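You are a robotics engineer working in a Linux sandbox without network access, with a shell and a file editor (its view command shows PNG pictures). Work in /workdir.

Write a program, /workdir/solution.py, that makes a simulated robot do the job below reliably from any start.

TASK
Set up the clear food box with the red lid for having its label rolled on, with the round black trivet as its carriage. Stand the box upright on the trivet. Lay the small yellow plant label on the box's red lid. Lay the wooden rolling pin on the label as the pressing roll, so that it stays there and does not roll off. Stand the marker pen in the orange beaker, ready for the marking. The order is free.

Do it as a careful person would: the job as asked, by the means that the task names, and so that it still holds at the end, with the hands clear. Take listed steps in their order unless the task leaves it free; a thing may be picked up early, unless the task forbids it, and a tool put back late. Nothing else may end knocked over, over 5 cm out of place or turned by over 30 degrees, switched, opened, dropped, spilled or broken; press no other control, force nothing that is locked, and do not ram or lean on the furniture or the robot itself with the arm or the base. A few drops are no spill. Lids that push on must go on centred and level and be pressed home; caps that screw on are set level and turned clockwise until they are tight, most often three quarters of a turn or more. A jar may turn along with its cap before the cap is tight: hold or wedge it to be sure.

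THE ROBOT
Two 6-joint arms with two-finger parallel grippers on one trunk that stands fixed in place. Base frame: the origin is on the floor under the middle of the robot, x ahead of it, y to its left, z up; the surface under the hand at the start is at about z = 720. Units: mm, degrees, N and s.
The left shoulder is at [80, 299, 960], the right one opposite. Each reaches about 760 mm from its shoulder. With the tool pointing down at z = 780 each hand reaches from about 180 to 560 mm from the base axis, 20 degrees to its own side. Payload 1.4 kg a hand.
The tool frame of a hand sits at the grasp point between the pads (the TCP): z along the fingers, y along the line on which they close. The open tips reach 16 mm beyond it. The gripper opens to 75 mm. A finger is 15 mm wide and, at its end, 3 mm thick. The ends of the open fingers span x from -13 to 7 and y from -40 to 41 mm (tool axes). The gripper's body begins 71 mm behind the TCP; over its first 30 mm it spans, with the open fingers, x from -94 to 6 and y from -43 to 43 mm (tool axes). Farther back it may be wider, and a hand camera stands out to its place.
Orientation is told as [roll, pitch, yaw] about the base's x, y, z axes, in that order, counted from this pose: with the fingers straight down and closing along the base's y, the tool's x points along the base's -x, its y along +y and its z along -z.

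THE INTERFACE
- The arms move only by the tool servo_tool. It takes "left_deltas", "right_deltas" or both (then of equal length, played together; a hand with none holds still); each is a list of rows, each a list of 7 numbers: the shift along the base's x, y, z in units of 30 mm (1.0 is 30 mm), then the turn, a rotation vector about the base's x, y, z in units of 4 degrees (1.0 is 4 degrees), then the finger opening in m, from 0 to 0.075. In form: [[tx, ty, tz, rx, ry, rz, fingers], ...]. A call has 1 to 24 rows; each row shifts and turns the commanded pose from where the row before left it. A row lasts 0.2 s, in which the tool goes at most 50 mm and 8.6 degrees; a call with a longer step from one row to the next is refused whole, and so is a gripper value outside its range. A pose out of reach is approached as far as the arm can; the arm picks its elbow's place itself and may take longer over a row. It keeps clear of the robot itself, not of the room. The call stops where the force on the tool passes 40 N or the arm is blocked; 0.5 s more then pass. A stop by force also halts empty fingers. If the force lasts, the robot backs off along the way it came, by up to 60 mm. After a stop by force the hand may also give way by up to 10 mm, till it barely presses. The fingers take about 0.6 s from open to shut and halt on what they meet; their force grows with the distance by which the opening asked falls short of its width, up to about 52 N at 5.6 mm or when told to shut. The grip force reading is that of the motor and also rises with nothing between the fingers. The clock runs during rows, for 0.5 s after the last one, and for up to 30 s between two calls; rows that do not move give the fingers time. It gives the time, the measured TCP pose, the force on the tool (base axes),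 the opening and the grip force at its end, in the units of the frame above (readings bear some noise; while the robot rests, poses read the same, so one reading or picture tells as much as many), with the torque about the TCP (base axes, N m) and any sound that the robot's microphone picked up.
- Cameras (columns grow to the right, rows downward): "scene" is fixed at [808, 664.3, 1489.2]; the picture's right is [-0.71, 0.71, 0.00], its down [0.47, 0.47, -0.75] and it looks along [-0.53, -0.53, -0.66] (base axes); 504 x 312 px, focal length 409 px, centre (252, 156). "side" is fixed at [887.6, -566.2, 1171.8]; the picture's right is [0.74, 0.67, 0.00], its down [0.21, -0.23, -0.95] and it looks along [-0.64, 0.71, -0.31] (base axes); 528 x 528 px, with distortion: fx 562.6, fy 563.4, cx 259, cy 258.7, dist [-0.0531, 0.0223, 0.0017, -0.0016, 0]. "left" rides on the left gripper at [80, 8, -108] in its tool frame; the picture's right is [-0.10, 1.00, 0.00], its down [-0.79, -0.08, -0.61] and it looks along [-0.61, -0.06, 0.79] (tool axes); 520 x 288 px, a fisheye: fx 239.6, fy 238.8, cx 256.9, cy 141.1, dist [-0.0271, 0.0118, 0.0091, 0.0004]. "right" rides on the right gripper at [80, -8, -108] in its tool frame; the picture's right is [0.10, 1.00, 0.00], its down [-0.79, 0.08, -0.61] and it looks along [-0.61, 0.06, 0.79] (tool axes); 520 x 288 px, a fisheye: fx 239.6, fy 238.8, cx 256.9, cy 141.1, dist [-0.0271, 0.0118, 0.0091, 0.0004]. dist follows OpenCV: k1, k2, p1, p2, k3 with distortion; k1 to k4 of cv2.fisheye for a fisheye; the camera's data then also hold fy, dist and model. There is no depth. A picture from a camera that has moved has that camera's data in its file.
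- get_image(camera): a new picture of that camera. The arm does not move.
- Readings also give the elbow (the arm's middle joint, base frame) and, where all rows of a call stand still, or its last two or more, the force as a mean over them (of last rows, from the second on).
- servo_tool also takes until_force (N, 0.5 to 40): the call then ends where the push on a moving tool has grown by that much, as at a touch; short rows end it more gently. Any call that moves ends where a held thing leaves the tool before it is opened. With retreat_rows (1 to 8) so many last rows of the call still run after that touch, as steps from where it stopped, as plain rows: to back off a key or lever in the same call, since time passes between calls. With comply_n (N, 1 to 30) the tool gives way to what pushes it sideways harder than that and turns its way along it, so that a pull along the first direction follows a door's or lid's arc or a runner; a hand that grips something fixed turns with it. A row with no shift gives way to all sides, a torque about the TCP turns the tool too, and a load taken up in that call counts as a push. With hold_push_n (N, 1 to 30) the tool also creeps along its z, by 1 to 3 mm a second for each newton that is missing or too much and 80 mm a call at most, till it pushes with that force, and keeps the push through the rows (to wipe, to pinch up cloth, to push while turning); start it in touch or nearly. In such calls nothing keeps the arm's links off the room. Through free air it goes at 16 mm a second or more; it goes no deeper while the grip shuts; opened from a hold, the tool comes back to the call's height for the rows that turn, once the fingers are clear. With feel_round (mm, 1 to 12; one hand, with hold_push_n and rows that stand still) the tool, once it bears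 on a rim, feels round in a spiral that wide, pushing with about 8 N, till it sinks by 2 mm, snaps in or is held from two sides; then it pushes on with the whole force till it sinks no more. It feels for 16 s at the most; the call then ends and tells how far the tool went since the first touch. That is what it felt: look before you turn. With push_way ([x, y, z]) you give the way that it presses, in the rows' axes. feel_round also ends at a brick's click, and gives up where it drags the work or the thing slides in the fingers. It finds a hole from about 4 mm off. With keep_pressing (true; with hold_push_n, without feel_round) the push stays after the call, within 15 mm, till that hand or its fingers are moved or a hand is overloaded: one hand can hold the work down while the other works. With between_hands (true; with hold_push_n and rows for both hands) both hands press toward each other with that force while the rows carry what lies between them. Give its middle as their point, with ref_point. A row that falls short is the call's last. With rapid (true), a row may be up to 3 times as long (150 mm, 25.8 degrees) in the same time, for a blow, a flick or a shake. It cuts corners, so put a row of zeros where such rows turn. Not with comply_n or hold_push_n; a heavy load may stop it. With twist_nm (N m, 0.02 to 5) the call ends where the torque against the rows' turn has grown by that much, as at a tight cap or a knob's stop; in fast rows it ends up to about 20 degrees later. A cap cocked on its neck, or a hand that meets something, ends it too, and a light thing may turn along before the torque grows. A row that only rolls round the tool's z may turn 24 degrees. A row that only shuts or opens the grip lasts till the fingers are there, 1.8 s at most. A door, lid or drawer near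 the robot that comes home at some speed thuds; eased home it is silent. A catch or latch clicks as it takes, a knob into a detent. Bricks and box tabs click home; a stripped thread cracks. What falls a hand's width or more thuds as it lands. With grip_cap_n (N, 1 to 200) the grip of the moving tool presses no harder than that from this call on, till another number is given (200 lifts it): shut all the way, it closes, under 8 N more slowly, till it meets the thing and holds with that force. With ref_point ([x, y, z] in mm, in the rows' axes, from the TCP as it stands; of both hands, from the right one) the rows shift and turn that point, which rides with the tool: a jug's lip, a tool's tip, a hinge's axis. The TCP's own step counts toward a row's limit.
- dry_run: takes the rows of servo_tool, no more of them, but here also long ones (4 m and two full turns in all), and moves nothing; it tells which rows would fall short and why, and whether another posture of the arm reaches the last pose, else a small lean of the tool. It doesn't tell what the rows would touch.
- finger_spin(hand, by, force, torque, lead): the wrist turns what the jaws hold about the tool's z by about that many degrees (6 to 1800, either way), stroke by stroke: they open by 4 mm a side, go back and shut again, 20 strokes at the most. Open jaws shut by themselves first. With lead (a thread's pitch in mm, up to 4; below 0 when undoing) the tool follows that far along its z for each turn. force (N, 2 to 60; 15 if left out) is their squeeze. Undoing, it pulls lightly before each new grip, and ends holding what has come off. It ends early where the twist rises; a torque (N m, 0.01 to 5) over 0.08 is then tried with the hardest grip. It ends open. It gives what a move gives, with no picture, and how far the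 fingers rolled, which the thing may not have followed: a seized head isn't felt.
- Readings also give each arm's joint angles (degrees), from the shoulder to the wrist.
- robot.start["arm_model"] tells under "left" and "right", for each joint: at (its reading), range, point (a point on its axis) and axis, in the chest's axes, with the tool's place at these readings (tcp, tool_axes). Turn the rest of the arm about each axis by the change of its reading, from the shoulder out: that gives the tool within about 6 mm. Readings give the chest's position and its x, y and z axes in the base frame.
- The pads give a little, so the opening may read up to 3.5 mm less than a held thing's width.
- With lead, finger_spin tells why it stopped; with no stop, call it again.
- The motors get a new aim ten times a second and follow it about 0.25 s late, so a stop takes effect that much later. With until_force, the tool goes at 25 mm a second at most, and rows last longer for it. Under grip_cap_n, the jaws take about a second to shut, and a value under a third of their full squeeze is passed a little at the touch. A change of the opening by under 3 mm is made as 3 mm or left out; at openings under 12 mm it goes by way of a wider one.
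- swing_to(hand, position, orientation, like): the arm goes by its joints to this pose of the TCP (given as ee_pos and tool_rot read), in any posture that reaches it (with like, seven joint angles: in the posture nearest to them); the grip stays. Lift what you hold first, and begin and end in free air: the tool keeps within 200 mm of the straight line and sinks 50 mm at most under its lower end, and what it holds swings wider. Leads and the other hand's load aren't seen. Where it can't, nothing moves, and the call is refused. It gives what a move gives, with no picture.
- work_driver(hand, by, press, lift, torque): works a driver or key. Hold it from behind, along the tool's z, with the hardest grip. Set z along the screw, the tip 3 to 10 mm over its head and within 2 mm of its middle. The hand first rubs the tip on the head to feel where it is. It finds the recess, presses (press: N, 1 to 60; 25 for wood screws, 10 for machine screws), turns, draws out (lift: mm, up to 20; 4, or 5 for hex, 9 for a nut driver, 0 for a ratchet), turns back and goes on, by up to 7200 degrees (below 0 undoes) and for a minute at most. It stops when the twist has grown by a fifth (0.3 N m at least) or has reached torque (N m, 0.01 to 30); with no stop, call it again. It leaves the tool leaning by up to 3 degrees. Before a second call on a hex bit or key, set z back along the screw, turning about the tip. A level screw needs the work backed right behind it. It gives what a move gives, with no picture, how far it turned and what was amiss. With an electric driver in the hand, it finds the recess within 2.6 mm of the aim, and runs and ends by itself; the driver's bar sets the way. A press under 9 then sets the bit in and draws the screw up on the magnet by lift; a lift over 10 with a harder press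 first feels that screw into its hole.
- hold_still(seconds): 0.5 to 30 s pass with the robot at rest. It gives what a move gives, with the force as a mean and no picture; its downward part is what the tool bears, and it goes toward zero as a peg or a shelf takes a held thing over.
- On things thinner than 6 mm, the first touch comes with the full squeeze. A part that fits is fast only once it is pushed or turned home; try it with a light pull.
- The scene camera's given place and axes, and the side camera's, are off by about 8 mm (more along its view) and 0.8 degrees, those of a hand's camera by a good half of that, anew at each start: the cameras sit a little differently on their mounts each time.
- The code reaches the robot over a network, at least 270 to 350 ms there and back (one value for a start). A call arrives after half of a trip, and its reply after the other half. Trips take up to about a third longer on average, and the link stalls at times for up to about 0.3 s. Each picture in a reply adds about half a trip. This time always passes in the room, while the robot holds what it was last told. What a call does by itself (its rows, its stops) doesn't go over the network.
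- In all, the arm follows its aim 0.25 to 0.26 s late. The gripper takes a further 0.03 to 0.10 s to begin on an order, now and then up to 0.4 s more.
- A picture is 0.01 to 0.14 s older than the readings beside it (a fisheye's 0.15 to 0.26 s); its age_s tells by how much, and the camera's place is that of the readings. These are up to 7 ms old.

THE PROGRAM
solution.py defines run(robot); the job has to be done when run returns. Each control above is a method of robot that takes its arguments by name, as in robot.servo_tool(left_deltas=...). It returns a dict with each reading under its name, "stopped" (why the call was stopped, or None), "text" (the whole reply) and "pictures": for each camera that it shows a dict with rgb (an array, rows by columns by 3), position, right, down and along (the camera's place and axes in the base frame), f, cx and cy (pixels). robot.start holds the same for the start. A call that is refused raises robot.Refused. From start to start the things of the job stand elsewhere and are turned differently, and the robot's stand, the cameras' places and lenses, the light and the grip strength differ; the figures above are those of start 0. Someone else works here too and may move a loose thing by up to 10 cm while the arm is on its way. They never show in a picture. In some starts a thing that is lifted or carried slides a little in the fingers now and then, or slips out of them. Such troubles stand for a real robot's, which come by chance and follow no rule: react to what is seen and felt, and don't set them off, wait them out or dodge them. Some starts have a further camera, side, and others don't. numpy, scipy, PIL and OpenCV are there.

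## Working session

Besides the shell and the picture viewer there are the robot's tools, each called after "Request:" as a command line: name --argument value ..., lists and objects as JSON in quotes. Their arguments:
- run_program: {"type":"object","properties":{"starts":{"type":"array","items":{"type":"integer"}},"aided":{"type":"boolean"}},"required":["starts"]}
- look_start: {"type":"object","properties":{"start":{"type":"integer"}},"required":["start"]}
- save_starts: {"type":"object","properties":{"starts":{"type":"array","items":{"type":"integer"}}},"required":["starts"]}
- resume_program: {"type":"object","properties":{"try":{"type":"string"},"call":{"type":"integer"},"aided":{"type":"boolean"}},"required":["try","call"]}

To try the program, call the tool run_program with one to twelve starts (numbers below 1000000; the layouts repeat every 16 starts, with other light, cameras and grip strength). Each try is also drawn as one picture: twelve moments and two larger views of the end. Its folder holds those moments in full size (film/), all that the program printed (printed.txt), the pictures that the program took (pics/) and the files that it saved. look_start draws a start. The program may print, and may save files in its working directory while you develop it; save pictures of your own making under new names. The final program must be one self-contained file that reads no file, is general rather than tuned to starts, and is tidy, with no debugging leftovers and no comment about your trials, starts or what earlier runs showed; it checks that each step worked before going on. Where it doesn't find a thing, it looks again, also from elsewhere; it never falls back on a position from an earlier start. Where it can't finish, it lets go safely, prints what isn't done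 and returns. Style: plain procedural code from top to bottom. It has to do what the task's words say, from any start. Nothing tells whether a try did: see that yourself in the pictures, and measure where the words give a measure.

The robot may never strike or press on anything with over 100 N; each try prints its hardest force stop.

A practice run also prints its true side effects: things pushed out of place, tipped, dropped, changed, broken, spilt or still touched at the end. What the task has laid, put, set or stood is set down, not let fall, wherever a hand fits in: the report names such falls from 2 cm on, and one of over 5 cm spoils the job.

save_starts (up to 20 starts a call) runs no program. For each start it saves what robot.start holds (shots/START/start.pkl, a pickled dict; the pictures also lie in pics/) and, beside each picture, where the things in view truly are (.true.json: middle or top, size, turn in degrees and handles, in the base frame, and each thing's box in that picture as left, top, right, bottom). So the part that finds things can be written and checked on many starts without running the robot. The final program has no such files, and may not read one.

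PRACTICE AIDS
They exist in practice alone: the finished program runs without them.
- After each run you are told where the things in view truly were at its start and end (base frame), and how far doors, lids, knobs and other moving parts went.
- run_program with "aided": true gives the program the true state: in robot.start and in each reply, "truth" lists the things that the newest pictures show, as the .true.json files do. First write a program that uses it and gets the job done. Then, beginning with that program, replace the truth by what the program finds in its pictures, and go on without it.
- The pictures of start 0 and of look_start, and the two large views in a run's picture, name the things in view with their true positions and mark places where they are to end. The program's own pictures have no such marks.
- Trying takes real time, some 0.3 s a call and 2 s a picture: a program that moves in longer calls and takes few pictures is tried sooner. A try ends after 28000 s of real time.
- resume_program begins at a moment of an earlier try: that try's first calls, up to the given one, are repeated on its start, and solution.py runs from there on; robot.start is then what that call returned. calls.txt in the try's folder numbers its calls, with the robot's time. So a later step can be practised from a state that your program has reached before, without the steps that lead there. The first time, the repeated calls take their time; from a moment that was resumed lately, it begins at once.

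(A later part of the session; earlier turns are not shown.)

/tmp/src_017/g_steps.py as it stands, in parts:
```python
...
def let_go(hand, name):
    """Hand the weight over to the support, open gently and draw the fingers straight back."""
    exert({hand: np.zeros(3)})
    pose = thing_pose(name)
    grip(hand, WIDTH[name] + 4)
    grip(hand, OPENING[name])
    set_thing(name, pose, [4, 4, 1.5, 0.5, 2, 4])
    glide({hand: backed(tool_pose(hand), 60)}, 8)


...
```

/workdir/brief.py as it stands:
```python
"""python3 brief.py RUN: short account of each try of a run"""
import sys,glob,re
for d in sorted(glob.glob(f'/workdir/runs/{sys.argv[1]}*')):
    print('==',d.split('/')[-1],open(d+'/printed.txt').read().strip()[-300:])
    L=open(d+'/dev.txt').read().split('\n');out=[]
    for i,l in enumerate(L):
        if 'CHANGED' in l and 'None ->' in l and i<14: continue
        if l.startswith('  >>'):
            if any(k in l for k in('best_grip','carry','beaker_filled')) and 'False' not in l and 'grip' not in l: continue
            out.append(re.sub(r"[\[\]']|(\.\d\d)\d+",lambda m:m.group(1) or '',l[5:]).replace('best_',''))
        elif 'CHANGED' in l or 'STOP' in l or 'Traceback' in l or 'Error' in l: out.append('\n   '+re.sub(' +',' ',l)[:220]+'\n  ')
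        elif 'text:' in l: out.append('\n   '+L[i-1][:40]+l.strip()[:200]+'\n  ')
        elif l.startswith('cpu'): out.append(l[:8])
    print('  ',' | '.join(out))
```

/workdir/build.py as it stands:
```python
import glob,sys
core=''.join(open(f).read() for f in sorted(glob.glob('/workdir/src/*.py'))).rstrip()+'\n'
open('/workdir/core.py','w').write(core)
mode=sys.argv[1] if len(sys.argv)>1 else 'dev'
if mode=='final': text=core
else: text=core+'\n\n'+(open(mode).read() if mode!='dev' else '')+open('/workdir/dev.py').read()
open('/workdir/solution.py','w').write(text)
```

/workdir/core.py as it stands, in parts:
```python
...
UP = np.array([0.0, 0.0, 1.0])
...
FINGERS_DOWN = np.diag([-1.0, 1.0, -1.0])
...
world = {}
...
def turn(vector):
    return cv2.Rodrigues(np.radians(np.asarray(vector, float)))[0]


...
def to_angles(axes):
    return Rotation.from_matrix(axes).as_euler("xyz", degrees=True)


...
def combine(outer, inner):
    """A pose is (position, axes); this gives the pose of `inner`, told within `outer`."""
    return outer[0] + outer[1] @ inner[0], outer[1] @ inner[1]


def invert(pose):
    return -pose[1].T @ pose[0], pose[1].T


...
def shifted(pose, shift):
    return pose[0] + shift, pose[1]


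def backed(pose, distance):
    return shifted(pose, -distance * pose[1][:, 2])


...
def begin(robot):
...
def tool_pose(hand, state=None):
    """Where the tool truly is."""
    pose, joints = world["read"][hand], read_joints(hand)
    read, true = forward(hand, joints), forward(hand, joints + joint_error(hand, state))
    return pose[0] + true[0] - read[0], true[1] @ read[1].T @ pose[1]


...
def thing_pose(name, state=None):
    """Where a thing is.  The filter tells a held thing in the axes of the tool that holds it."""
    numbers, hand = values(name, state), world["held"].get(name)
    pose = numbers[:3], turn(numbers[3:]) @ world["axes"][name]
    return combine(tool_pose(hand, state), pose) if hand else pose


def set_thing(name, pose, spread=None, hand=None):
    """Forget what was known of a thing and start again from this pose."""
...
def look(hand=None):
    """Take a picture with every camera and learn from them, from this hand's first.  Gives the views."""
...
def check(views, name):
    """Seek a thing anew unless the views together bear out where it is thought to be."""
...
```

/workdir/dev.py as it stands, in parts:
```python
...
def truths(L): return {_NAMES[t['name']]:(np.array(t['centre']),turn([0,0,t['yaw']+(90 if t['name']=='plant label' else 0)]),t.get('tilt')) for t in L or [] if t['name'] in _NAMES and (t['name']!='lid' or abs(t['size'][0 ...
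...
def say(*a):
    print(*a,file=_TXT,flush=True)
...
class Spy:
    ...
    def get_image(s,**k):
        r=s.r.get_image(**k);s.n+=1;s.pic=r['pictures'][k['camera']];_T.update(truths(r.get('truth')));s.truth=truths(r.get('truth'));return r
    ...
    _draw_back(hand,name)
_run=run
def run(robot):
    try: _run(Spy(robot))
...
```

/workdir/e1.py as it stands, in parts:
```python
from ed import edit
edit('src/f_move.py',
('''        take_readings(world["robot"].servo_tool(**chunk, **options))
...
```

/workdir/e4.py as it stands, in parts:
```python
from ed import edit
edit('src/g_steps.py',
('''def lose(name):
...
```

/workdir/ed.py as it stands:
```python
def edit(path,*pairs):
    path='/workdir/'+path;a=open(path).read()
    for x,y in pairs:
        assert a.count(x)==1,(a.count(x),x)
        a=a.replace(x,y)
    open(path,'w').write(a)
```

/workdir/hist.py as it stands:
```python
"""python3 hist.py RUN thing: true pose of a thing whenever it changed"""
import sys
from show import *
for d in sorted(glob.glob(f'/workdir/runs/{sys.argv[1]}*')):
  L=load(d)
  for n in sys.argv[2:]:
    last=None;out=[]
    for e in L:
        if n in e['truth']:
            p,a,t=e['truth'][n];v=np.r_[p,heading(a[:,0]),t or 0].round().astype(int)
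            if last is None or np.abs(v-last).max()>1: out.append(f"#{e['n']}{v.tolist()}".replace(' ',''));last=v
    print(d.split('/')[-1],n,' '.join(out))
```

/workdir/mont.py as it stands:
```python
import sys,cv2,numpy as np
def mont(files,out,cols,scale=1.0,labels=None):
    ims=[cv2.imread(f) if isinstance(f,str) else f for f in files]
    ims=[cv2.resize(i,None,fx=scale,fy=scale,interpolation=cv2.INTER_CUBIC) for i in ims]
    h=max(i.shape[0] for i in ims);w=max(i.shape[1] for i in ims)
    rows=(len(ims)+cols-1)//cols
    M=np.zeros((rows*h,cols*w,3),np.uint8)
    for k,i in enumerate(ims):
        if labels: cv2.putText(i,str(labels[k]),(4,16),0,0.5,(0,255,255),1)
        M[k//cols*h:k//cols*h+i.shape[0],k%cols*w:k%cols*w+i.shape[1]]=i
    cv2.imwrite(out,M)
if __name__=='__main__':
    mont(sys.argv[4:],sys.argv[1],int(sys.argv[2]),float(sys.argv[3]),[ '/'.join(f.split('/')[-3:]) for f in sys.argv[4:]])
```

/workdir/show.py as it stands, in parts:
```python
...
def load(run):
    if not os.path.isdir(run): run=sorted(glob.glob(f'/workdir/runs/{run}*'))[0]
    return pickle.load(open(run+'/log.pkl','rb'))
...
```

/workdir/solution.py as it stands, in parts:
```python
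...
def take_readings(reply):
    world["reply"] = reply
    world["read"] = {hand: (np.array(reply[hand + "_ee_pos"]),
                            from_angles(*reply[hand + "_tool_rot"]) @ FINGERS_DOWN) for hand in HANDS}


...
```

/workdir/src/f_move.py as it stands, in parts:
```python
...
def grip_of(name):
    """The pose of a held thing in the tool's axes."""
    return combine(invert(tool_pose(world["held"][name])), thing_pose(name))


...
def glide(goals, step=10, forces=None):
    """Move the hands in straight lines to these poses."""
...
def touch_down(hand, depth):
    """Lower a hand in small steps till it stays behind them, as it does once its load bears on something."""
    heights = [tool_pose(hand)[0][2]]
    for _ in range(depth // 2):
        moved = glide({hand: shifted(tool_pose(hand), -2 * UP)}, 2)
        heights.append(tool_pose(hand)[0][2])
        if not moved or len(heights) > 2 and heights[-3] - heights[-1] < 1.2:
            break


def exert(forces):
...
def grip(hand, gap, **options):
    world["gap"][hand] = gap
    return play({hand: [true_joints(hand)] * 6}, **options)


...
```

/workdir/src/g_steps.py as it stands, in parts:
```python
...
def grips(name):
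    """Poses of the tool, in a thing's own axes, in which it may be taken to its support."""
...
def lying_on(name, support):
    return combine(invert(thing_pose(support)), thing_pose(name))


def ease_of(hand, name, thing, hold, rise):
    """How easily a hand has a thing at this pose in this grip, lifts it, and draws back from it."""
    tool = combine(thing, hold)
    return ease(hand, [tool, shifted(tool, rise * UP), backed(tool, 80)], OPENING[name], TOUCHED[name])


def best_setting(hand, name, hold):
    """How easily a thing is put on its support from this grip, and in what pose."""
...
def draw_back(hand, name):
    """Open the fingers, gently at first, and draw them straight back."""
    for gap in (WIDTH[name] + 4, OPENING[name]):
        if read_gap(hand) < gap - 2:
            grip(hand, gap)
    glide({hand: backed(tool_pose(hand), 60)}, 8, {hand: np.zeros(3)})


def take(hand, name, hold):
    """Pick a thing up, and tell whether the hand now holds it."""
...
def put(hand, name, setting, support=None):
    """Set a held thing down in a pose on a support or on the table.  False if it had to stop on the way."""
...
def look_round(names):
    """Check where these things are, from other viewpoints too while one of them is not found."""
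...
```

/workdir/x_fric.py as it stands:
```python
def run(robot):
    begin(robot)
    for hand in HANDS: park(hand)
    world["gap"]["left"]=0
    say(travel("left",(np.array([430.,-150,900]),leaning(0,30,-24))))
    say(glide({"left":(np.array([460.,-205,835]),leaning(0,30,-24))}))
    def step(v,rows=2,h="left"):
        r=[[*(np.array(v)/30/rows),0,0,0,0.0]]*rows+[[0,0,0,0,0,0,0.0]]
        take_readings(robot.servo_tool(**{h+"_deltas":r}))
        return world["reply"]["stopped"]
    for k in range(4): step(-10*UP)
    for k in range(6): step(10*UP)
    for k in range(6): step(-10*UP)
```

```bash
cd /workdir && python3 brief.py 021; grep -h "touch_down" runs/021_start1/dev.txt runs/021_start13/dev.txt | cut -c1-150; python3 hist.py 021 pin label | cut -c1-600
```

```text
== 021_start1 Done.
   grip pen 3s left | take left, pen 6s True | setting left, pen 0s 0.91 | put left, pen, beaker 10s True | grip label 0s left | take left, label 6s True | setting left, label 0s 0.61 | put left, label, box 5s True | release label rel  -2. -39.  16. tilt 11 box 547. -37. 797. | grip pin 0s right | take right, pin 6s True | setting right, pin 0s 0.91 | put right, pin, box 6s True | release pin rel   3. -27.  38. tilt 20 box 544. -39. 797. | cpu 100.
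== 021_start13 Done.
   grip pen 0s left | take left, pen 6s True | setting left, pen 0s -2.28 | better_rest left 3s 534.2 249.9 728.8 | put left, pen 7s True | grip pen 1s left | 
   #100 t=159 glide<take<g<carry 9 l [526. 292.9 782.2] F[-0.9 0.6 0.8] gap 0.0 g29 STOP stopped in row 9 (left hand): the held thing left the tool; the commanded pose is now the measured one 
   | 
    check pen 1s CHANGED [533.5 249.2 777.2] -> [541.5 253.9 737. ] [14,2,9]
   | take left, pen 7s False | 
    check pen 3s CHANGED None -> [539.9 252.1 729. ] [13,0,1]
   | grip pen 1s left | take left, pen 6s True | setting left, pen 0s 0.83 | put left, pen, beaker 7s True | grip label 0s left | take left, label 6s True | setting left, label 0s 0.90 | put left, label, box 6s True | release label rel -10. -40.  15. tilt 10 box 555.  -3. 797. | grip pin 0s right | take right, pin 6s True | setting right, pin 0s 0.98 | put right, pin, box 7s True | release pin rel  -4. -30.  40. tilt 11 box 555.  -3. 797. | cpu 123.
== 021_start4 Done.
   grip pen 1s left | take left, pen 6s True | setting left, pen 0s 0.88 | put left, pen, beaker 11s True | grip label 0s left | take left, label 5s True | setting left, label 0s 0.98 | put left, label, box 5s True | release label rel   0. -38.  18. tilt 10 box 503. -27. 797. | grip pin 0s right | take right, pin 6s True | setting right, pin 0s 0.88 | put right, pin, box 6s True | release pin rel   4. -31.  38. tilt 20 box 503. -28. 798. | cpu 93.3
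== 021_start9 Done.
   grip pen 1s left | take left, pen 6s True | setting left, pen 0s 0.85 | put left, pen, beaker 10s True | grip label 0s left | take left, label 6s True | setting left, label 0s 0.99 | put left, label, box 7s True | release label rel   0. -38.  15. tilt 1 box 458.  50. 797. | grip pin 0s left | take left, pin 7s True | setting left, pin 0s 0.94 | put left, pin, box 9s True | release pin rel  -2. -27.  38. tilt 20 box 459.  50. 797. | cpu 96.5
#275 t=398 glide<touch_down<put<g  3 r [542.3 -61.4 842.6] F[ 4.7  1.2 -5.4] gap 55.2 g60  
#276 t=399 glide<touch_down<put<g  3 r [544.2 -60.7 842. ] F[ 5.6  2.2 -2.2] gap 55.2 g60  
#277 t=401 glide<touch_down<put<g  3 r [544.9 -60.8 841.6] F[ 2.5  0.9 -2.6] gap 55.2 g60  
#393 t=580 glide<touch_down<put<g  3 r [547.1 -36.  844.5] F[-0.8  0.2 -3.7] gap 55.2 g56  
#394 t=581 glide<touch_down<put<g  3 r [546.7 -35.8 841.6] F[ 0.4  0.  -2.5] gap 55.2 g56  
#395 t=582 glide<touch_down<put<g  3 r [547.9 -35.7 840.9] F[ 0.6  1.5 -2. ] gap 55.2 g56  
#396 t=584 glide<touch_down<put<g  3 r [548.4 -35.3 840.8] F[-0.9 -1.4 -2.7] gap 55.2 g56  
021_start1 pin #8[387,-118,748,88,0] #247[387,-118,794,88,0] #256[544,-59,903,-75,20] #263[546,-64,876,-76,20] #270[545,-67,852,-75,19] #289[559,-63,835,-75,1]
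021_start1 label #8[600,118,813,0,0] #182[602,116,859,-1,0] #189[549,-72,877,-55,11] #196[546,-74,846,-55,11] #203[545,-75,823,-55,11] #216[542,-77,806,-56,3] #289[542,-77,806,-56,1]
021_start13 pin #8[381,75,748,92,0] #367[380,73,791,92,1] #374[547,-31,904,93,10] #381[550,-38,875,92,10] #388[550,-39,848,92,10] #408[570,-31,834,91,18]
021_start13 label #8[650,154,813,0,0] #298[649,154,859,0,1] #306[546,-45,875,-68,10] #313[544,-44,848,-68,10] #320[543,-43,821,-68,10] #333[545,-43,806,-68,3] #408[547,-41,806,-68,1]
021_start4 pin #8[350,-17,748,-90,0] #254[353,-16,794,-90,1] #261[507,-54,907,-89,20] #268[503,-57,870,-90,20] #275[500,-59,844,-91,19] #295[519,-56,834,-91,1]
021_start4 label #8[600,133,813,0,0] #183[601,132,859,-1,0] #191[508,-61,877,-90,9] #198[502,-66,844,-90,10] #205[502,-65,821,-90,10] #221[504,-65,806,-90,3] #295[505,-63,806,-89,1]
021_start9 pin #8[294,59,748,89,0] #252[290,58,796,89,0] #259[453,19,903,90,20] #266[459,23,870,90,20] #273[458,24,847,91,20] #294[458,23,835,91,18]
021_start9 label #8[550,193,813,0,0] #184[549,193,859,0,0] #192[461,14,874,-89,1] #199[460,12,845,-89,1] #206[459,13,821,-89,1] #221[458,12,806,-89,3] #294[459,11,806,-89,1]
```

View /workdir/runs/021_start4/film.png

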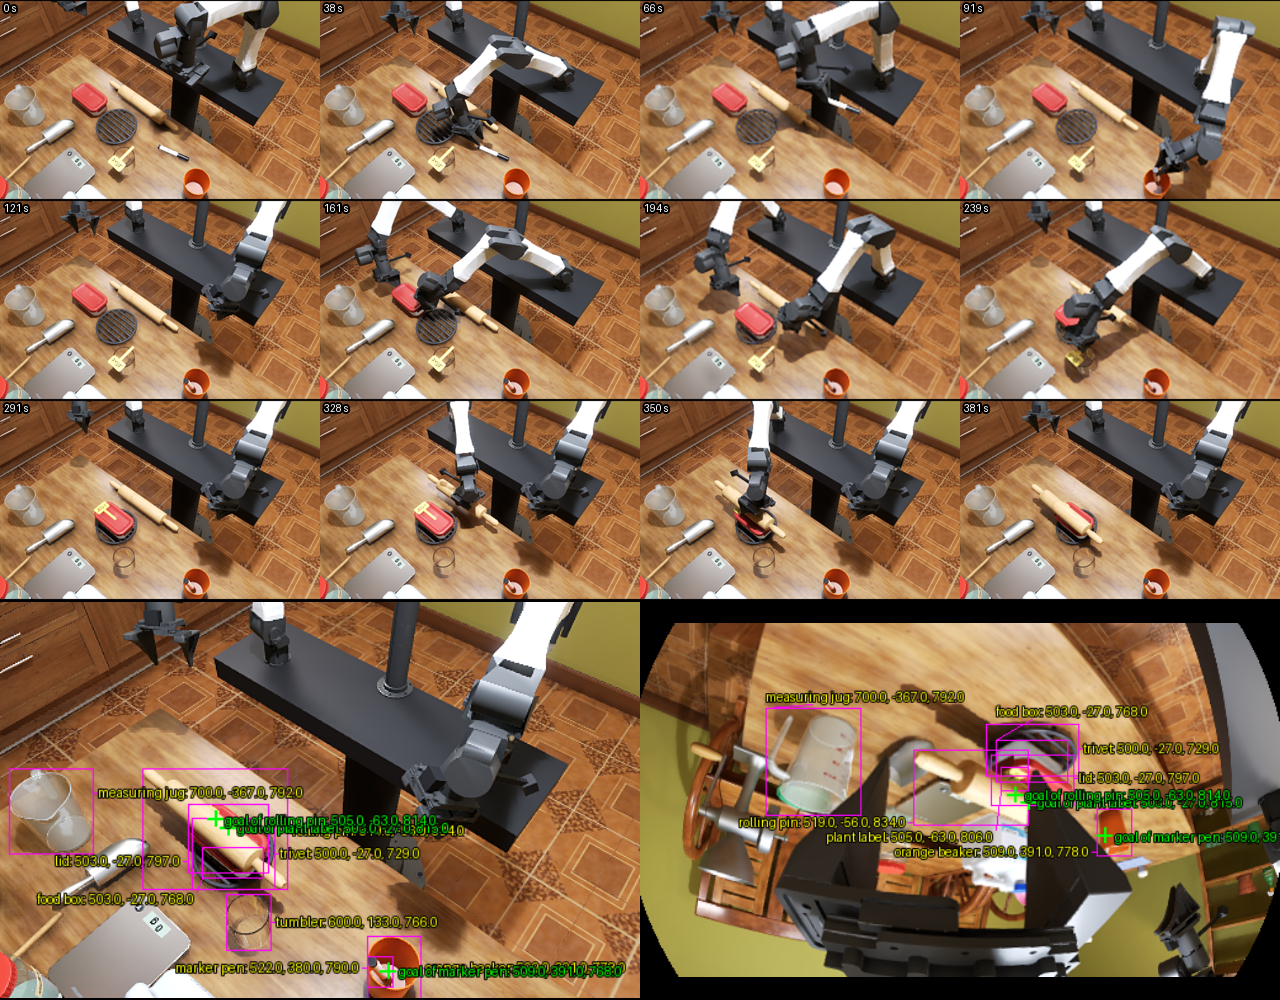

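```bash
cd /workdir && python3 hist.py 018 pin box | cut -c1-400 | awk '{printf "%s %s ",$1,$2; for(i=NF-2;i<=NF;i++) printf "%s ",$i; print ""}'; tail -32 runs/021_start4/dev.txt | cut -c1-170; tail -22 runs/021_start4/calls.txt | cut -c1-120
```

```text
018_start11 pin #341[480,-136,869,-91,9] #348[480,-138,847,-91,10] #363[483,-141,835,-91,1] 
018_start11 box #205[485,-113,821,-93,4] #212[485,-112,808,-92,5] #225[486,-111,797,-91,0] 
018_start12 pin #481[460,16,866,-86,42] #488[460,17,845,-86,41] #504[457,18,835,-86,36] 
018_start12 box #311[451,41,804,-91,6] #323[453,40,797,-89,0] #388[460,39,797,-85,0] 
018_start13 pin #295[544,-42,870,87,12] #302[543,-45,842,87,11] #318[542,-42,834,87,18] 
018_start13 box #165[556,-6,805,-93,3] #177[557,-5,797,-92,0] #247[549,-10,797,-93,0] 
018_start2 pin #358[492,-38,872,-95,21] #365[490,-41,848,-94,20] #380[489,-45,835,-95,18] 
018_start2 box #227[499,-16,800,-93,2] #239[500,-16,797,-93,0] #310[493,-16,797,-94,0] 
018_start5 pin #269[496,-109,867,-92,10] #276[495,-110,842,-92,10] #290[493,-111,835,-92,18] 
018_start5 box #133[503,-84,822,-91,4] #140[503,-82,809,-92,5] #152[504,-81,797,-92,0] 
018_start9 pin #348[458,20,869,89,21] #355[457,21,844,89,20] #369[457,22,834,89,18] 
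018_start9 box #219[457,43,818,-90,5] #226[455,46,804,-90,7] #238[457,47,797,-90,0] 
#246 t=321 grip<take<g<carry {'grip_cap_n': 60} 6 r [356.  -12.2 748.3] F[-0.6  0.   1.3] gap 55.1 g56  
#247 t=323 exert<take<g<carry  8 r [356.2 -12.4 748.9] F[-3.6 -3.9 -3.4] gap 55.1 g56  
#248 t=326 glide<take<g<carry  9 r [356.5 -11.9 795.8] F[ 0.   1.3 -7.9] gap 55.1 g56  
#254 look 2s box:0.86[5,4,0] trivet:0.88[5,4,-1] beaker:0.74[3,6,0] label:0.90[4,3,0] pin*:0.65[4,6,1]
  >> take ['right', 'pin'] 6s True
  >> best_setting ['right', 'pin'] 0s 0.8859474066935138
#255 t=335 travel<put<g<carry  18 r [510.8 -48.2 909. ] F[-10.3  -8.7  -7. ] gap 55.1 g56  
#261 look 2s box:0.82[5,4,0] trivet:0.91[5,4,-1] beaker:0.73[3,6,-1] label:0.75[5,3,0] pin*:0.40[5,8,6]
#262 t=342 glide<put<g<carry  9 r [507.7 -52.3 871.5] F[ 0.4  0.1 -2.8] gap 55.1 g56  
#268 look 2s box:0.85[5,4,0] trivet:0.88[5,4,-1] beaker:0.75[3,6,0] label:0.74[5,4,0] pin*:0.55[5,8,3]
#269 t=348 glide<put<g<carry  5 r [504.9 -54.3 845.8] F[-0.9 -0.3 -2.4] gap 55.1 g56  
#275 look 1s box:0.87[5,4,0] trivet:0.90[6,4,-1] beaker:0.75[3,6,0] label:0.00[5,4,0] pin*:0.69[5,8,2]
#276 t=353 glide<put<g<carry  3 r [506.1 -55.  837. ] F[ 0.   0.5 -2.4] gap 55.1 g56  
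#277 t=355 glide<settle<put<g  4 r [507.  -55.5 837.8] F[-5.1 -3.6 -5.2] gap 55.1 g56  
#278 t=356 glide<settle<put<g  4 r [510.6 -52.6 845.4] F[-6.  -4.4 -4.9] gap 55.1 g56  
#279 t=357 glide<settle<put<g  2 r [511.7 -52.2 844. ] F[ 0.6  1.7 -4.4] gap 55.1 g56  
#280 t=359 glide<touch_down<put<g  3 r [511.5 -52.6 840.6] F[ 1.3  0.6 -3.7] gap 55.1 g56  
#281 t=360 glide<touch_down<put<g  3 r [511.7 -52.9 838.2] F[ 1.2  2.  -2.7] gap 55.1 g56  
#282 t=361 glide<touch_down<put<g  3 r [511.8 -53.4 837.7] F[ 1.8  2.2 -0.9] gap 55.1 g56  
#283 t=363 glide<touch_down<put<g  3 r [512.2 -53.7 837.6] F[ 2.6  2.8 -1.5] gap 55.1 g56  
  >> put ['right', 'pin', 'box'] 6s True
  >> release pin rel [  4. -31.  38.] tilt 20 box [503. -28. 798.]
#285 t=365 grip<draw_back<draw_back<carry  6 r [516.  -52.3 839.8] F[-2.1 -0.8 -1.1] gap 59.2 g1  
#286 t=368 grip<draw_back<draw_back<carry  6 r [519.4 -50.6 840.9] F[ 1.5  1.9 -1. ] gap 74.1 g0  
#287 t=371 glide<draw_back<draw_back<carry  13 r [490.9 -57.2 886.1] F[ 1.5  1.3 -0.7] gap 74.1 g0  
  >> carry ['pin'] 12s None
#288 t=377 travel<park<look_round  24 r [ 333.  -342.7  988.7] F[ 4.3 -1.4  2.6] gap 74.1 g0  
#289 t=378 travel<park<look_round  1 r [ 333.  -342.7  988.6] F[ 3.  -0.6  1.4] gap 74.1 g0  
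#295 look 2s box:0.82[4,4,0] trivet:0.88[5,4,-1] beaker:0.81[3,6,0] label:0.77[3,2,0] pin:0.59[3,4,1]
     check pin 21s same [3,4,1]
  >> beaker_filled [] 0s True
cpu 93.390503915
274 350.1 s get_image
275 350.5 s get_image
276 353.0 s servo_tool
277 354.6 s servo_tool
278 356.1 s servo_tool
279 357.3 s servo_tool
280 358.7 s servo_tool
281 360.1 s servo_tool
282 361.4 s servo_tool
283 362.8 s servo_tool
284 363.1 s get_image
285 365.4 s servo_tool
286 367.6 s servo_tool
287 371.0 s servo_tool
288 376.6 s servo_tool
289 377.6 s servo_tool
290 377.9 s get_image
291 378.3 s get_image
292 378.9 s get_image
293 379.3 s get_image
294 379.8 s get_image
295 380.3 s get_image
```

```bash
cd /workdir && ls -t x_*.py | head -3; cat $(ls -t x_*.py | head -1); cat show.py
```

```text
x_pop.py
x_fric.py
x_box.py
def run(robot):
    begin(robot)
    look_round(["trivet", "box", "beaker", "pin", "label", "pen"])
    hand='right';world['gap'][hand]=0
    for along,z,forces in ((0,5,(3,6,9,12,0)),(-78,9,(2,4,6,8,10,12,0)),(0,5,(2,4,6,9,0)),(-55,5,(3,6,9,12,0)),(0,5,(2,4,6,9,0))):
        def goal(h): return {hand:(carried(thing_pose('box'),np.array([along,0,z+16+h])),leaning(60,10))}
        say('--- along',along)
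        travel(hand,goal(40)[hand]);confirm('box',hand);glide(goal(8),6);confirm('box',hand);settle(goal(3));glide(goal(0),2)
        for f in forces:
            say('force',f);exert({hand:-f*UP})
        glide(goal(40))
"""python3 show.py run n:cam,... (n or cam may be *) [scale] [cols]: model edges over the logged pictures"""
import sys,os,pickle,types,glob
os.environ['OMP_NUM_THREADS']='1';os.environ['OPENBLAS_NUM_THREADS']='1'
import core
from core import *
from mont import mont
np.set_printoptions(precision=1,suppress=True,linewidth=200)
def load(run):
    if not os.path.isdir(run): run=sorted(glob.glob(f'/workdir/runs/{run}*'))[0]
    return pickle.load(open(run+'/log.pkl','rb'))
def restore(e,which):
    world.clear();world.update(copy.deepcopy(e[which]))
    world['robot']=types.SimpleNamespace(get_image=lambda camera:{'pictures':{camera:e['pics'][camera]}})
def view_of(e,cam):
    v={"camera":cam,"picture":e['pics'][cam],"maps":material_maps(e['pics'][cam]['rgb'])};v['clear']=clear_pixels(v);v['shares']=e['shares'][cam];return v
def draw(e,cam,scale=2,gain=True):
    v=view_of(e,cam);rgb=v['picture']['rgb'][...,::-1]
    if gain: rgb=(255*(rgb/255.)**0.7).astype(np.uint8)
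    img=cv2.resize(rgb,None,fx=scale,fy=scale,interpolation=cv2.INTER_CUBIC)
    names=sorted(set(world['axes'])-world['lost'])+['fingers']*(cam in HANDS)
    if names:
        px,nr,mat,own,shown,_=edge_model(v,names,world['state'],False)
        off,cl=nearest_edges(v,px,nr,mat,2)
        for p,s,o,c in zip(px,shown,off,cl):
            if np.abs(p).max()<3000:
                col=(255,128,0) if not s else (0,255,0) if c>.5 and abs(o)<1.3 else (0,255,255) if c>.15 and abs(o)<1.3 else (255,0,255)
                cv2.circle(img,tuple(np.round(((p+.5)*scale-.5)*16).astype(int).tolist()),20,col,-1,cv2.LINE_AA,4)
    return img[int(216*scale):] if cam=='side' else img
if __name__=='__main__':
    L=load(sys.argv[1]);sel=[x.split(':') for x in sys.argv[2].split(',')];scale=float(sys.argv[3]);ims=[];lab=[]
    for e in L:
        for cam in e['pics']:
            if any(n in('*',str(e['n'])) and c in('*',cam) for n,c in sel):
                restore(e,'after');ims.append(draw(e,cam,scale));lab.append(f"#{e['n']} {cam} "+' '.join(f'{k[:3]}:{x[0]:.1f}/{x[1]:.1f}' for k,x in e['shares'][cam].items()))
    mont(ims,'/workdir/v/show.png',int(sys.argv[4]),1,lab)
```

```bash
cd /workdir && cat > e5.py <<'EOF'
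from ed import edit
edit('src/f_move.py',
('''    """Lower a hand in small steps till it stays behind them, as it does once its load bears on something."""''',
'''    """Lower a load in small steps till the hand stays behind them, and hand its weight over to what it met."""'''),
('''heights[-3] - heights[-1] < 1.2:
            break
''','''heights[-3] - heights[-1] < 1.2:
            break
    glide({hand: shifted(tool_pose(hand), 3 * UP)}, 0.7, {hand: np.zeros(3)})
'''))
edit('src/g_steps.py',('backed(tool_pose(hand), 60)}, 8, {hand: np.zeros(3)})','backed(tool_pose(hand), 60)}, 8)'))
EOF
python3 e5.py && cat > x_rel.py <<'EOF'
def peek(hand,tag):
    R=world['robot'];T=truths(R.r.get_image(camera='scene')['truth']);R.n+=1
    if 'pin' in T and 'box' in T: say(f"  >> {tag} rel {T['box'][1].T@(T['pin'][0]-T['box'][0])} tilt {T['pin'][2]} tool {world['read'][hand][0]} F {np.array(world['reply'][hand+'_ft_force'])}")
def run(robot):
    begin(robot)
    look_round(["trivet", "box", "beaker", "pin", "label"])
    world['lost'].discard('label');set_thing('label',combine(thing_pose('box'),(np.array([38*np.sign(lying_on('pin','box')[0][0]),0,9.]),turn([0,0,0 if lying_on('pin','box')[0][0]>0 else 180])))) if 'label' not in world['axes'] else None
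    hand='right'
    for k in range(6):
        peek(hand,'before')
        opts=grips('pin')
        opts=opts[k%5*6:k%5*6+6]+opts[-12:]
        good=[h for h in opts if ease_of(hand,'pin',thing_pose('pin'),h,50)>0.5]
        if not take(hand,'pin',good[0]): say('take failed');draw_back(hand,'pin');continue
        w,st=best_setting(hand,'pin',invert(grip_of('pin')))
        put(hand,'pin',st,'box');say('  >> tool',to_angles(tool_pose(hand)[1]@FINGERS_DOWN))
        peek(hand,'down')
        for gap in (59.5,74):
            grip(hand,gap);peek(hand,f'gap {gap}')
        glide({hand: backed(tool_pose(hand), 60)}, 8);peek(hand,'back')
        world['robot'].hold_still(seconds=20);peek(hand,'later')
        check(look(hand),'pin')
EOF
python3 build.py x_rel.py
```

```text
(no output)
```

Request:
resume_program --try "021_start4" --call 289 --aided true

```text
start 4: the program ran to its end; ended at 378 s after 0 calls; force stops 0; side effects: none; picture: runs/022_start4/film.png
truly, at the start (base frame, mm): food box middle [490.0, -207.0, 750.0], turned -90.0 degrees; trivet middle [500.0, -27.0, 729.0], turned -90.0 degrees; plant label middle [600.0, 133.0, 813.0], turned -90.0 degrees; lid middle [490.0, -207.0, 779.0], turned -90.0 degrees; rolling pin middle [350.0, -17.0, 748.0], turned -90.0 degrees; marker pen middle [439.0, 241.0, 729.0], turned 105.0 degrees; orange beaker middle [508.0, 392.0, 778.0], turned -123.0 degrees; tumbler middle [600.0, 133.0, 766.0], turned -90.0 degrees
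truly, at the end (base frame, mm): food box middle [503.0, -27.0, 768.0], turned -89.0 degrees; trivet middle [500.0, -27.0, 729.0], turned -90.0 degrees; plant label middle [505.0, -63.0, 806.0], turned -179.0 degrees; lid middle [503.0, -27.0, 797.0], turned -89.0 degrees; rolling pin middle [519.0, -56.0, 834.0], turned -91.0 degrees; marker pen middle [522.0, 380.0, 790.0], turned 141.0 degrees; orange beaker middle [509.0, 391.0, 778.0], turned -123.0 degrees; tumbler middle [600.0, 133.0, 766.0], turned -90.0 degrees; measuring jug middle [700.0, -367.0, 792.0], turned -110.0 degrees
truly, parts that move: kitchen scale tare button slides from 0 (shut) to 2 (open) mm: -0 at the start, -0 to -0 on the way, -0 at the end
Traceback (most recent call last):
  File "solution.py", line 1397, in run
    try: _run(Spy(robot))
         ~~~~^^^^^^^^^^^^
  File "solution.py", line 1316, in run
    begin(robot)
    ~~~~~^^^^^^^
  File "solution.py", line 307, in begin
    mount={hand: combine(invert(world["read"][hand]), given_pose(start["pictures"][hand]))
                                                                 ~~~~~~~~~~~~~~~~~^^^^^^
KeyError: 'left'
```

```bash
cd /workdir && python3 - <<'EOF'
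a=open('x_rel.py').read()
a=a.replace("    begin(robot)\n","    resume(robot,'021_start4',295)\n")
open('x_rel.py','w').write(a)
from ed import edit
edit('dev.py',('_run=run\n','''def resume(robot,run,n):
    """take up the state that an earlier try had at its look number n"""
    e=[e for e in pickle.load(open(f'/workdir/runs/{run}/log.pkl','rb')) if e['n']<=n][-1]
    world.update(e['after']);world['robot']=robot;take_readings(robot.hold_still(seconds=0.5))
_run=run
'''))
EOF
python3 build.py x_rel.py; grep -n "resume\|/workdir" x_pop.py x_fric.py x_box.py runs/020_start9/solution.py | head
```

```text
(no output)
```

```bash
cd /workdir && cat runs/020_start9/solution.py | head -30 | cut -c1-200; ls runs/020_start9
```

```text
import numpy as np
def run(robot):
    def go(tag,d,gap=0.0):
        r=robot.servo_tool(left_deltas=[[*(np.array(d[:3])/60),*(np.array(d[3:])/8),gap]]*2)
        print(tag,r['left_ee_pos'],r['left_tool_rot'],r['left_ft_force'],r['left_ft_torque'],[l for l in r['text'].split('\n') if 'heard' in l] or '')
    for k in range(9): go('down',[0,0,-2,0,0,0])
    for k in range(9): go('up',[0,0,2,0,0,0])
    for k in range(4): go('down',[0,0,-2,0,0,0])
    for k in range(4): go('x+',[3,0,0,0,0,0])
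    for k in range(4): go('x-',[-3,0,0,0,0,0])
    for k in range(4): go('y+',[0,3,0,0,0,0])
    for k in range(4): go('y-',[0,-3,0,0,0,0])
calls.txt
film
film.png
printed.txt
solution.py
```

Request:
resume_program --try "021_start4" --call 289 --aided true

```text
start 4: the program ran to its end; ended at 1141 s after 477 calls; force stops 0; side effects: none; picture: runs/023_start4/film.png
truly, at the start (base frame, mm): food box middle [490.0, -207.0, 750.0], turned -90.0 degrees; trivet middle [500.0, -27.0, 729.0], turned -90.0 degrees; plant label middle [600.0, 133.0, 813.0], turned -90.0 degrees; lid middle [490.0, -207.0, 779.0], turned -90.0 degrees; rolling pin middle [350.0, -17.0, 748.0], turned -90.0 degrees; marker pen middle [439.0, 241.0, 729.0], turned 105.0 degrees; orange beaker middle [508.0, 392.0, 778.0], turned -123.0 degrees; tumbler middle [600.0, 133.0, 766.0], turned -90.0 degrees
truly, at the end (base frame, mm): food box middle [503.0, -27.0, 768.0], turned -89.0 degrees; trivet middle [500.0, -27.0, 729.0], turned -90.0 degrees; plant label middle [507.0, -63.0, 806.0], turned -179.0 degrees; lid middle [503.0, -27.0, 797.0], turned -89.0 degrees; rolling pin middle [509.0, -51.0, 834.0], turned -89.0 degrees; marker pen middle [522.0, 380.0, 790.0], turned 141.0 degrees; orange beaker middle [509.0, 391.0, 778.0], turned -123.0 degrees; kitchen scale tare button middle [714.0, -72.0, 739.0], slid to -0.0 (shut 0.0, open 2.0); tumbler middle [600.0, 133.0, 766.0], turned -90.0 degrees; hand scoop middle [715.0, -202.0, 741.0], turned -4.0 degrees; kitchen scale middle [800.0, -17.0, 729.0], turned -90.0 degrees; measuring jug middle [700.0, -367.0, 792.0], turned -110.0 degrees; plastic canister middle [813.0, 232.0, 819.0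], turned -87.0 degrees
truly, parts that move: kitchen scale tare button slides from 0 (shut) to 2 (open) mm: -0 at the start, -0 to -0 on the way, -0 at the end
```

```bash
cd /workdir && grep -E ">> (before|tool|down|gap|back|later)|heard|Error" runs/023_start4/dev.txt | sed 's/  */ /g' | cut -c1-130
```

```text
 >> before rel [29.3 15.5 37. ] tilt 1 tool [ 333.8 -342.9 987.9] F [ 3.1 -0.7 1.3]
 >> tool [-21.3 -14.6 96.1]
 >> down rel [27.1 4.5 38. ] tilt 1 tool [508.8 -52.3 844.1] F [-2.6 -0.8 -1.4]
 >> gap 59.5 rel [26.1 5.5 37. ] tilt 1 tool [508.6 -52.1 844.4] F [-1. 1. -1.3]
 >> gap 74 rel [26.1 5.5 37. ] tilt 1 tool [508.6 -52.3 844.6] F [-0.4 -1.3 -1.5]
 >> back rel [26.1 5.5 37. ] tilt 1 tool [487.8 -69.1 893.5] F [3. 3.3 0.2]
 >> later rel [26.1 5.5 37. ] tilt 1 tool [487.8 -69.1 893.5] F [3. 3.3 0.2]
 >> before rel [26.1 5.5 37. ] tilt 1 tool [489.6 -69.9 894. ] F [3. 3.3 0.2]
 >> tool [-21.4 -14.2 96.4]
 >> down rel [28.1 4.5 38. ] tilt 10 tool [511.4 -50.9 838.2] F [ 0.6 1. -1.8]
 >> gap 59.5 rel [27. 2.5 37. ] tilt 15 tool [511.1 -50.9 838.1] F [-0.2 0.3 -0.8]
 >> gap 74 rel [27. 1.5 37. ] tilt 18 tool [511.2 -50.9 838.3] F [-0.8 -0.8 -2. ]
 >> back rel [27. 1.5 37. ] tilt 18 tool [490.9 -67.5 887.1] F [3.1 2.6 0.2]
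 >> later rel [27. 1.5 37. ] tilt 18 tool [490.9 -67.5 887.1] F [3.1 2.6 0.2]
 >> before rel [27. 1.5 37. ] tilt 18 tool [492.8 -68.3 888. ] F [3.1 2.6 0.2]
 >> tool [-19.1 -13.3 95.3]
 >> down rel [23.9 -5.4 37. ] tilt 16 tool [500.2 -49.6 844.4] F [-1.8 -0.7 -3.6]
 >> gap 59.5 rel [23. 0.6 37. ] tilt 18 tool [504. -47.9 847.9] F [-0.1 -0.3 -2.4]
 >> gap 74 rel [23. 0.6 37. ] tilt 18 tool [506.3 -46.7 850.4] F [-1.1 0.6 -1.7]
 >> back rel [23. 0.6 37. ] tilt 18 tool [490.4 -60.1 908.4] F [ 4.1 3.9 -0.1]
 >> later rel [23. 0.6 37. ] tilt 18 tool [490.4 -60.1 908.4] F [ 4.1 3.9 -0.1]
 >> before rel [23. 0.6 37. ] tilt 18 tool [492.2 -60.2 908.8] F [ 4.1 3.9 -0.1]
 >> tool [-21.7 -14.9 96.3]
 >> down rel [21.1 6.6 37. ] tilt 19 tool [511.1 -49.3 844.5] F [ 5.9 3.3 -2.2]
 >> gap 59.5 rel [21.1 6.6 37. ] tilt 18 tool [511. -49.6 844.7] F [-1.6 0.5 -1.1]
 >> gap 74 rel [21.1 6.6 37. ] tilt 18 tool [510.9 -49.8 844.9] F [-0.4 -0.9 -1.9]
 >> back rel [21.1 6.6 37. ] tilt 18 tool [488.4 -68. 893.7] F [ 4.4 4.2 -0.6]
 >> later rel [21.1 6.6 37. ] tilt 18 tool [488.4 -68. 893.7] F [ 4.4 4.2 -0.6]
 >> before rel [21.1 6.6 37. ] tilt 18 tool [490. -68.6 894.3] F [ 4.4 4.2 -0.6]
 >> tool [-20.4 -14.4 96.5]
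 >> down rel [25.1 4.6 38. ] tilt 18 tool [509.2 -52.9 843.5] F [ 0.2 0.5 -3.2]
 >> gap 59.5 rel [25.1 4.6 37. ] tilt 18 tool [510.3 -52. 845. ] F [-3.4 -0.2 -1.1]
 >> gap 74 rel [26.1 4.5 37. ] tilt 18 tool [511.2 -51.9 845.6] F [ 0.9 0.5 -0.6]
 >> back rel [26.1 4.5 37. ] tilt 18 tool [490.7 -69. 894.6] F [4.2 2.9 0. ]
 >> later rel [26.1 4.5 37. ] tilt 18 tool [490.7 -69. 894.6] F [4.2 2.9 0. ]
 >> before rel [26.1 4.5 37. ] tilt 18 tool [491.5 -70.4 895. ] F [4.2 2.9 0. ]
 >> tool [-12.1 -25.7 96.7]
 >> down rel [25.2 8.6 38. ] tilt 29 tool [516.1 -49.9 836.2] F [4.2 2.8 0.1]
 >> gap 59.5 rel [24.1 6.6 37. ] tilt 34 tool [514.9 -49.2 836.1] F [ 0.2 -0.3 -0.5]
 >> gap 74 rel [24.1 5.6 37. ] tilt 36 tool [514.6 -49.7 836. ] F [-2.6 -1. -0.2]
 >> back rel [24.1 5.6 37. ] tilt 36 tool [502.1 -78.3 880.6] F [ 0.7 0.9 -2.1]
 >> later rel [24.1 5.6 37. ] tilt 36 tool [502.1 -78.3 880.6] F [ 0.7 0.9 -2.1]
```

```bash
cd /workdir && python3 build.py dev
```

```text
(no output)
```

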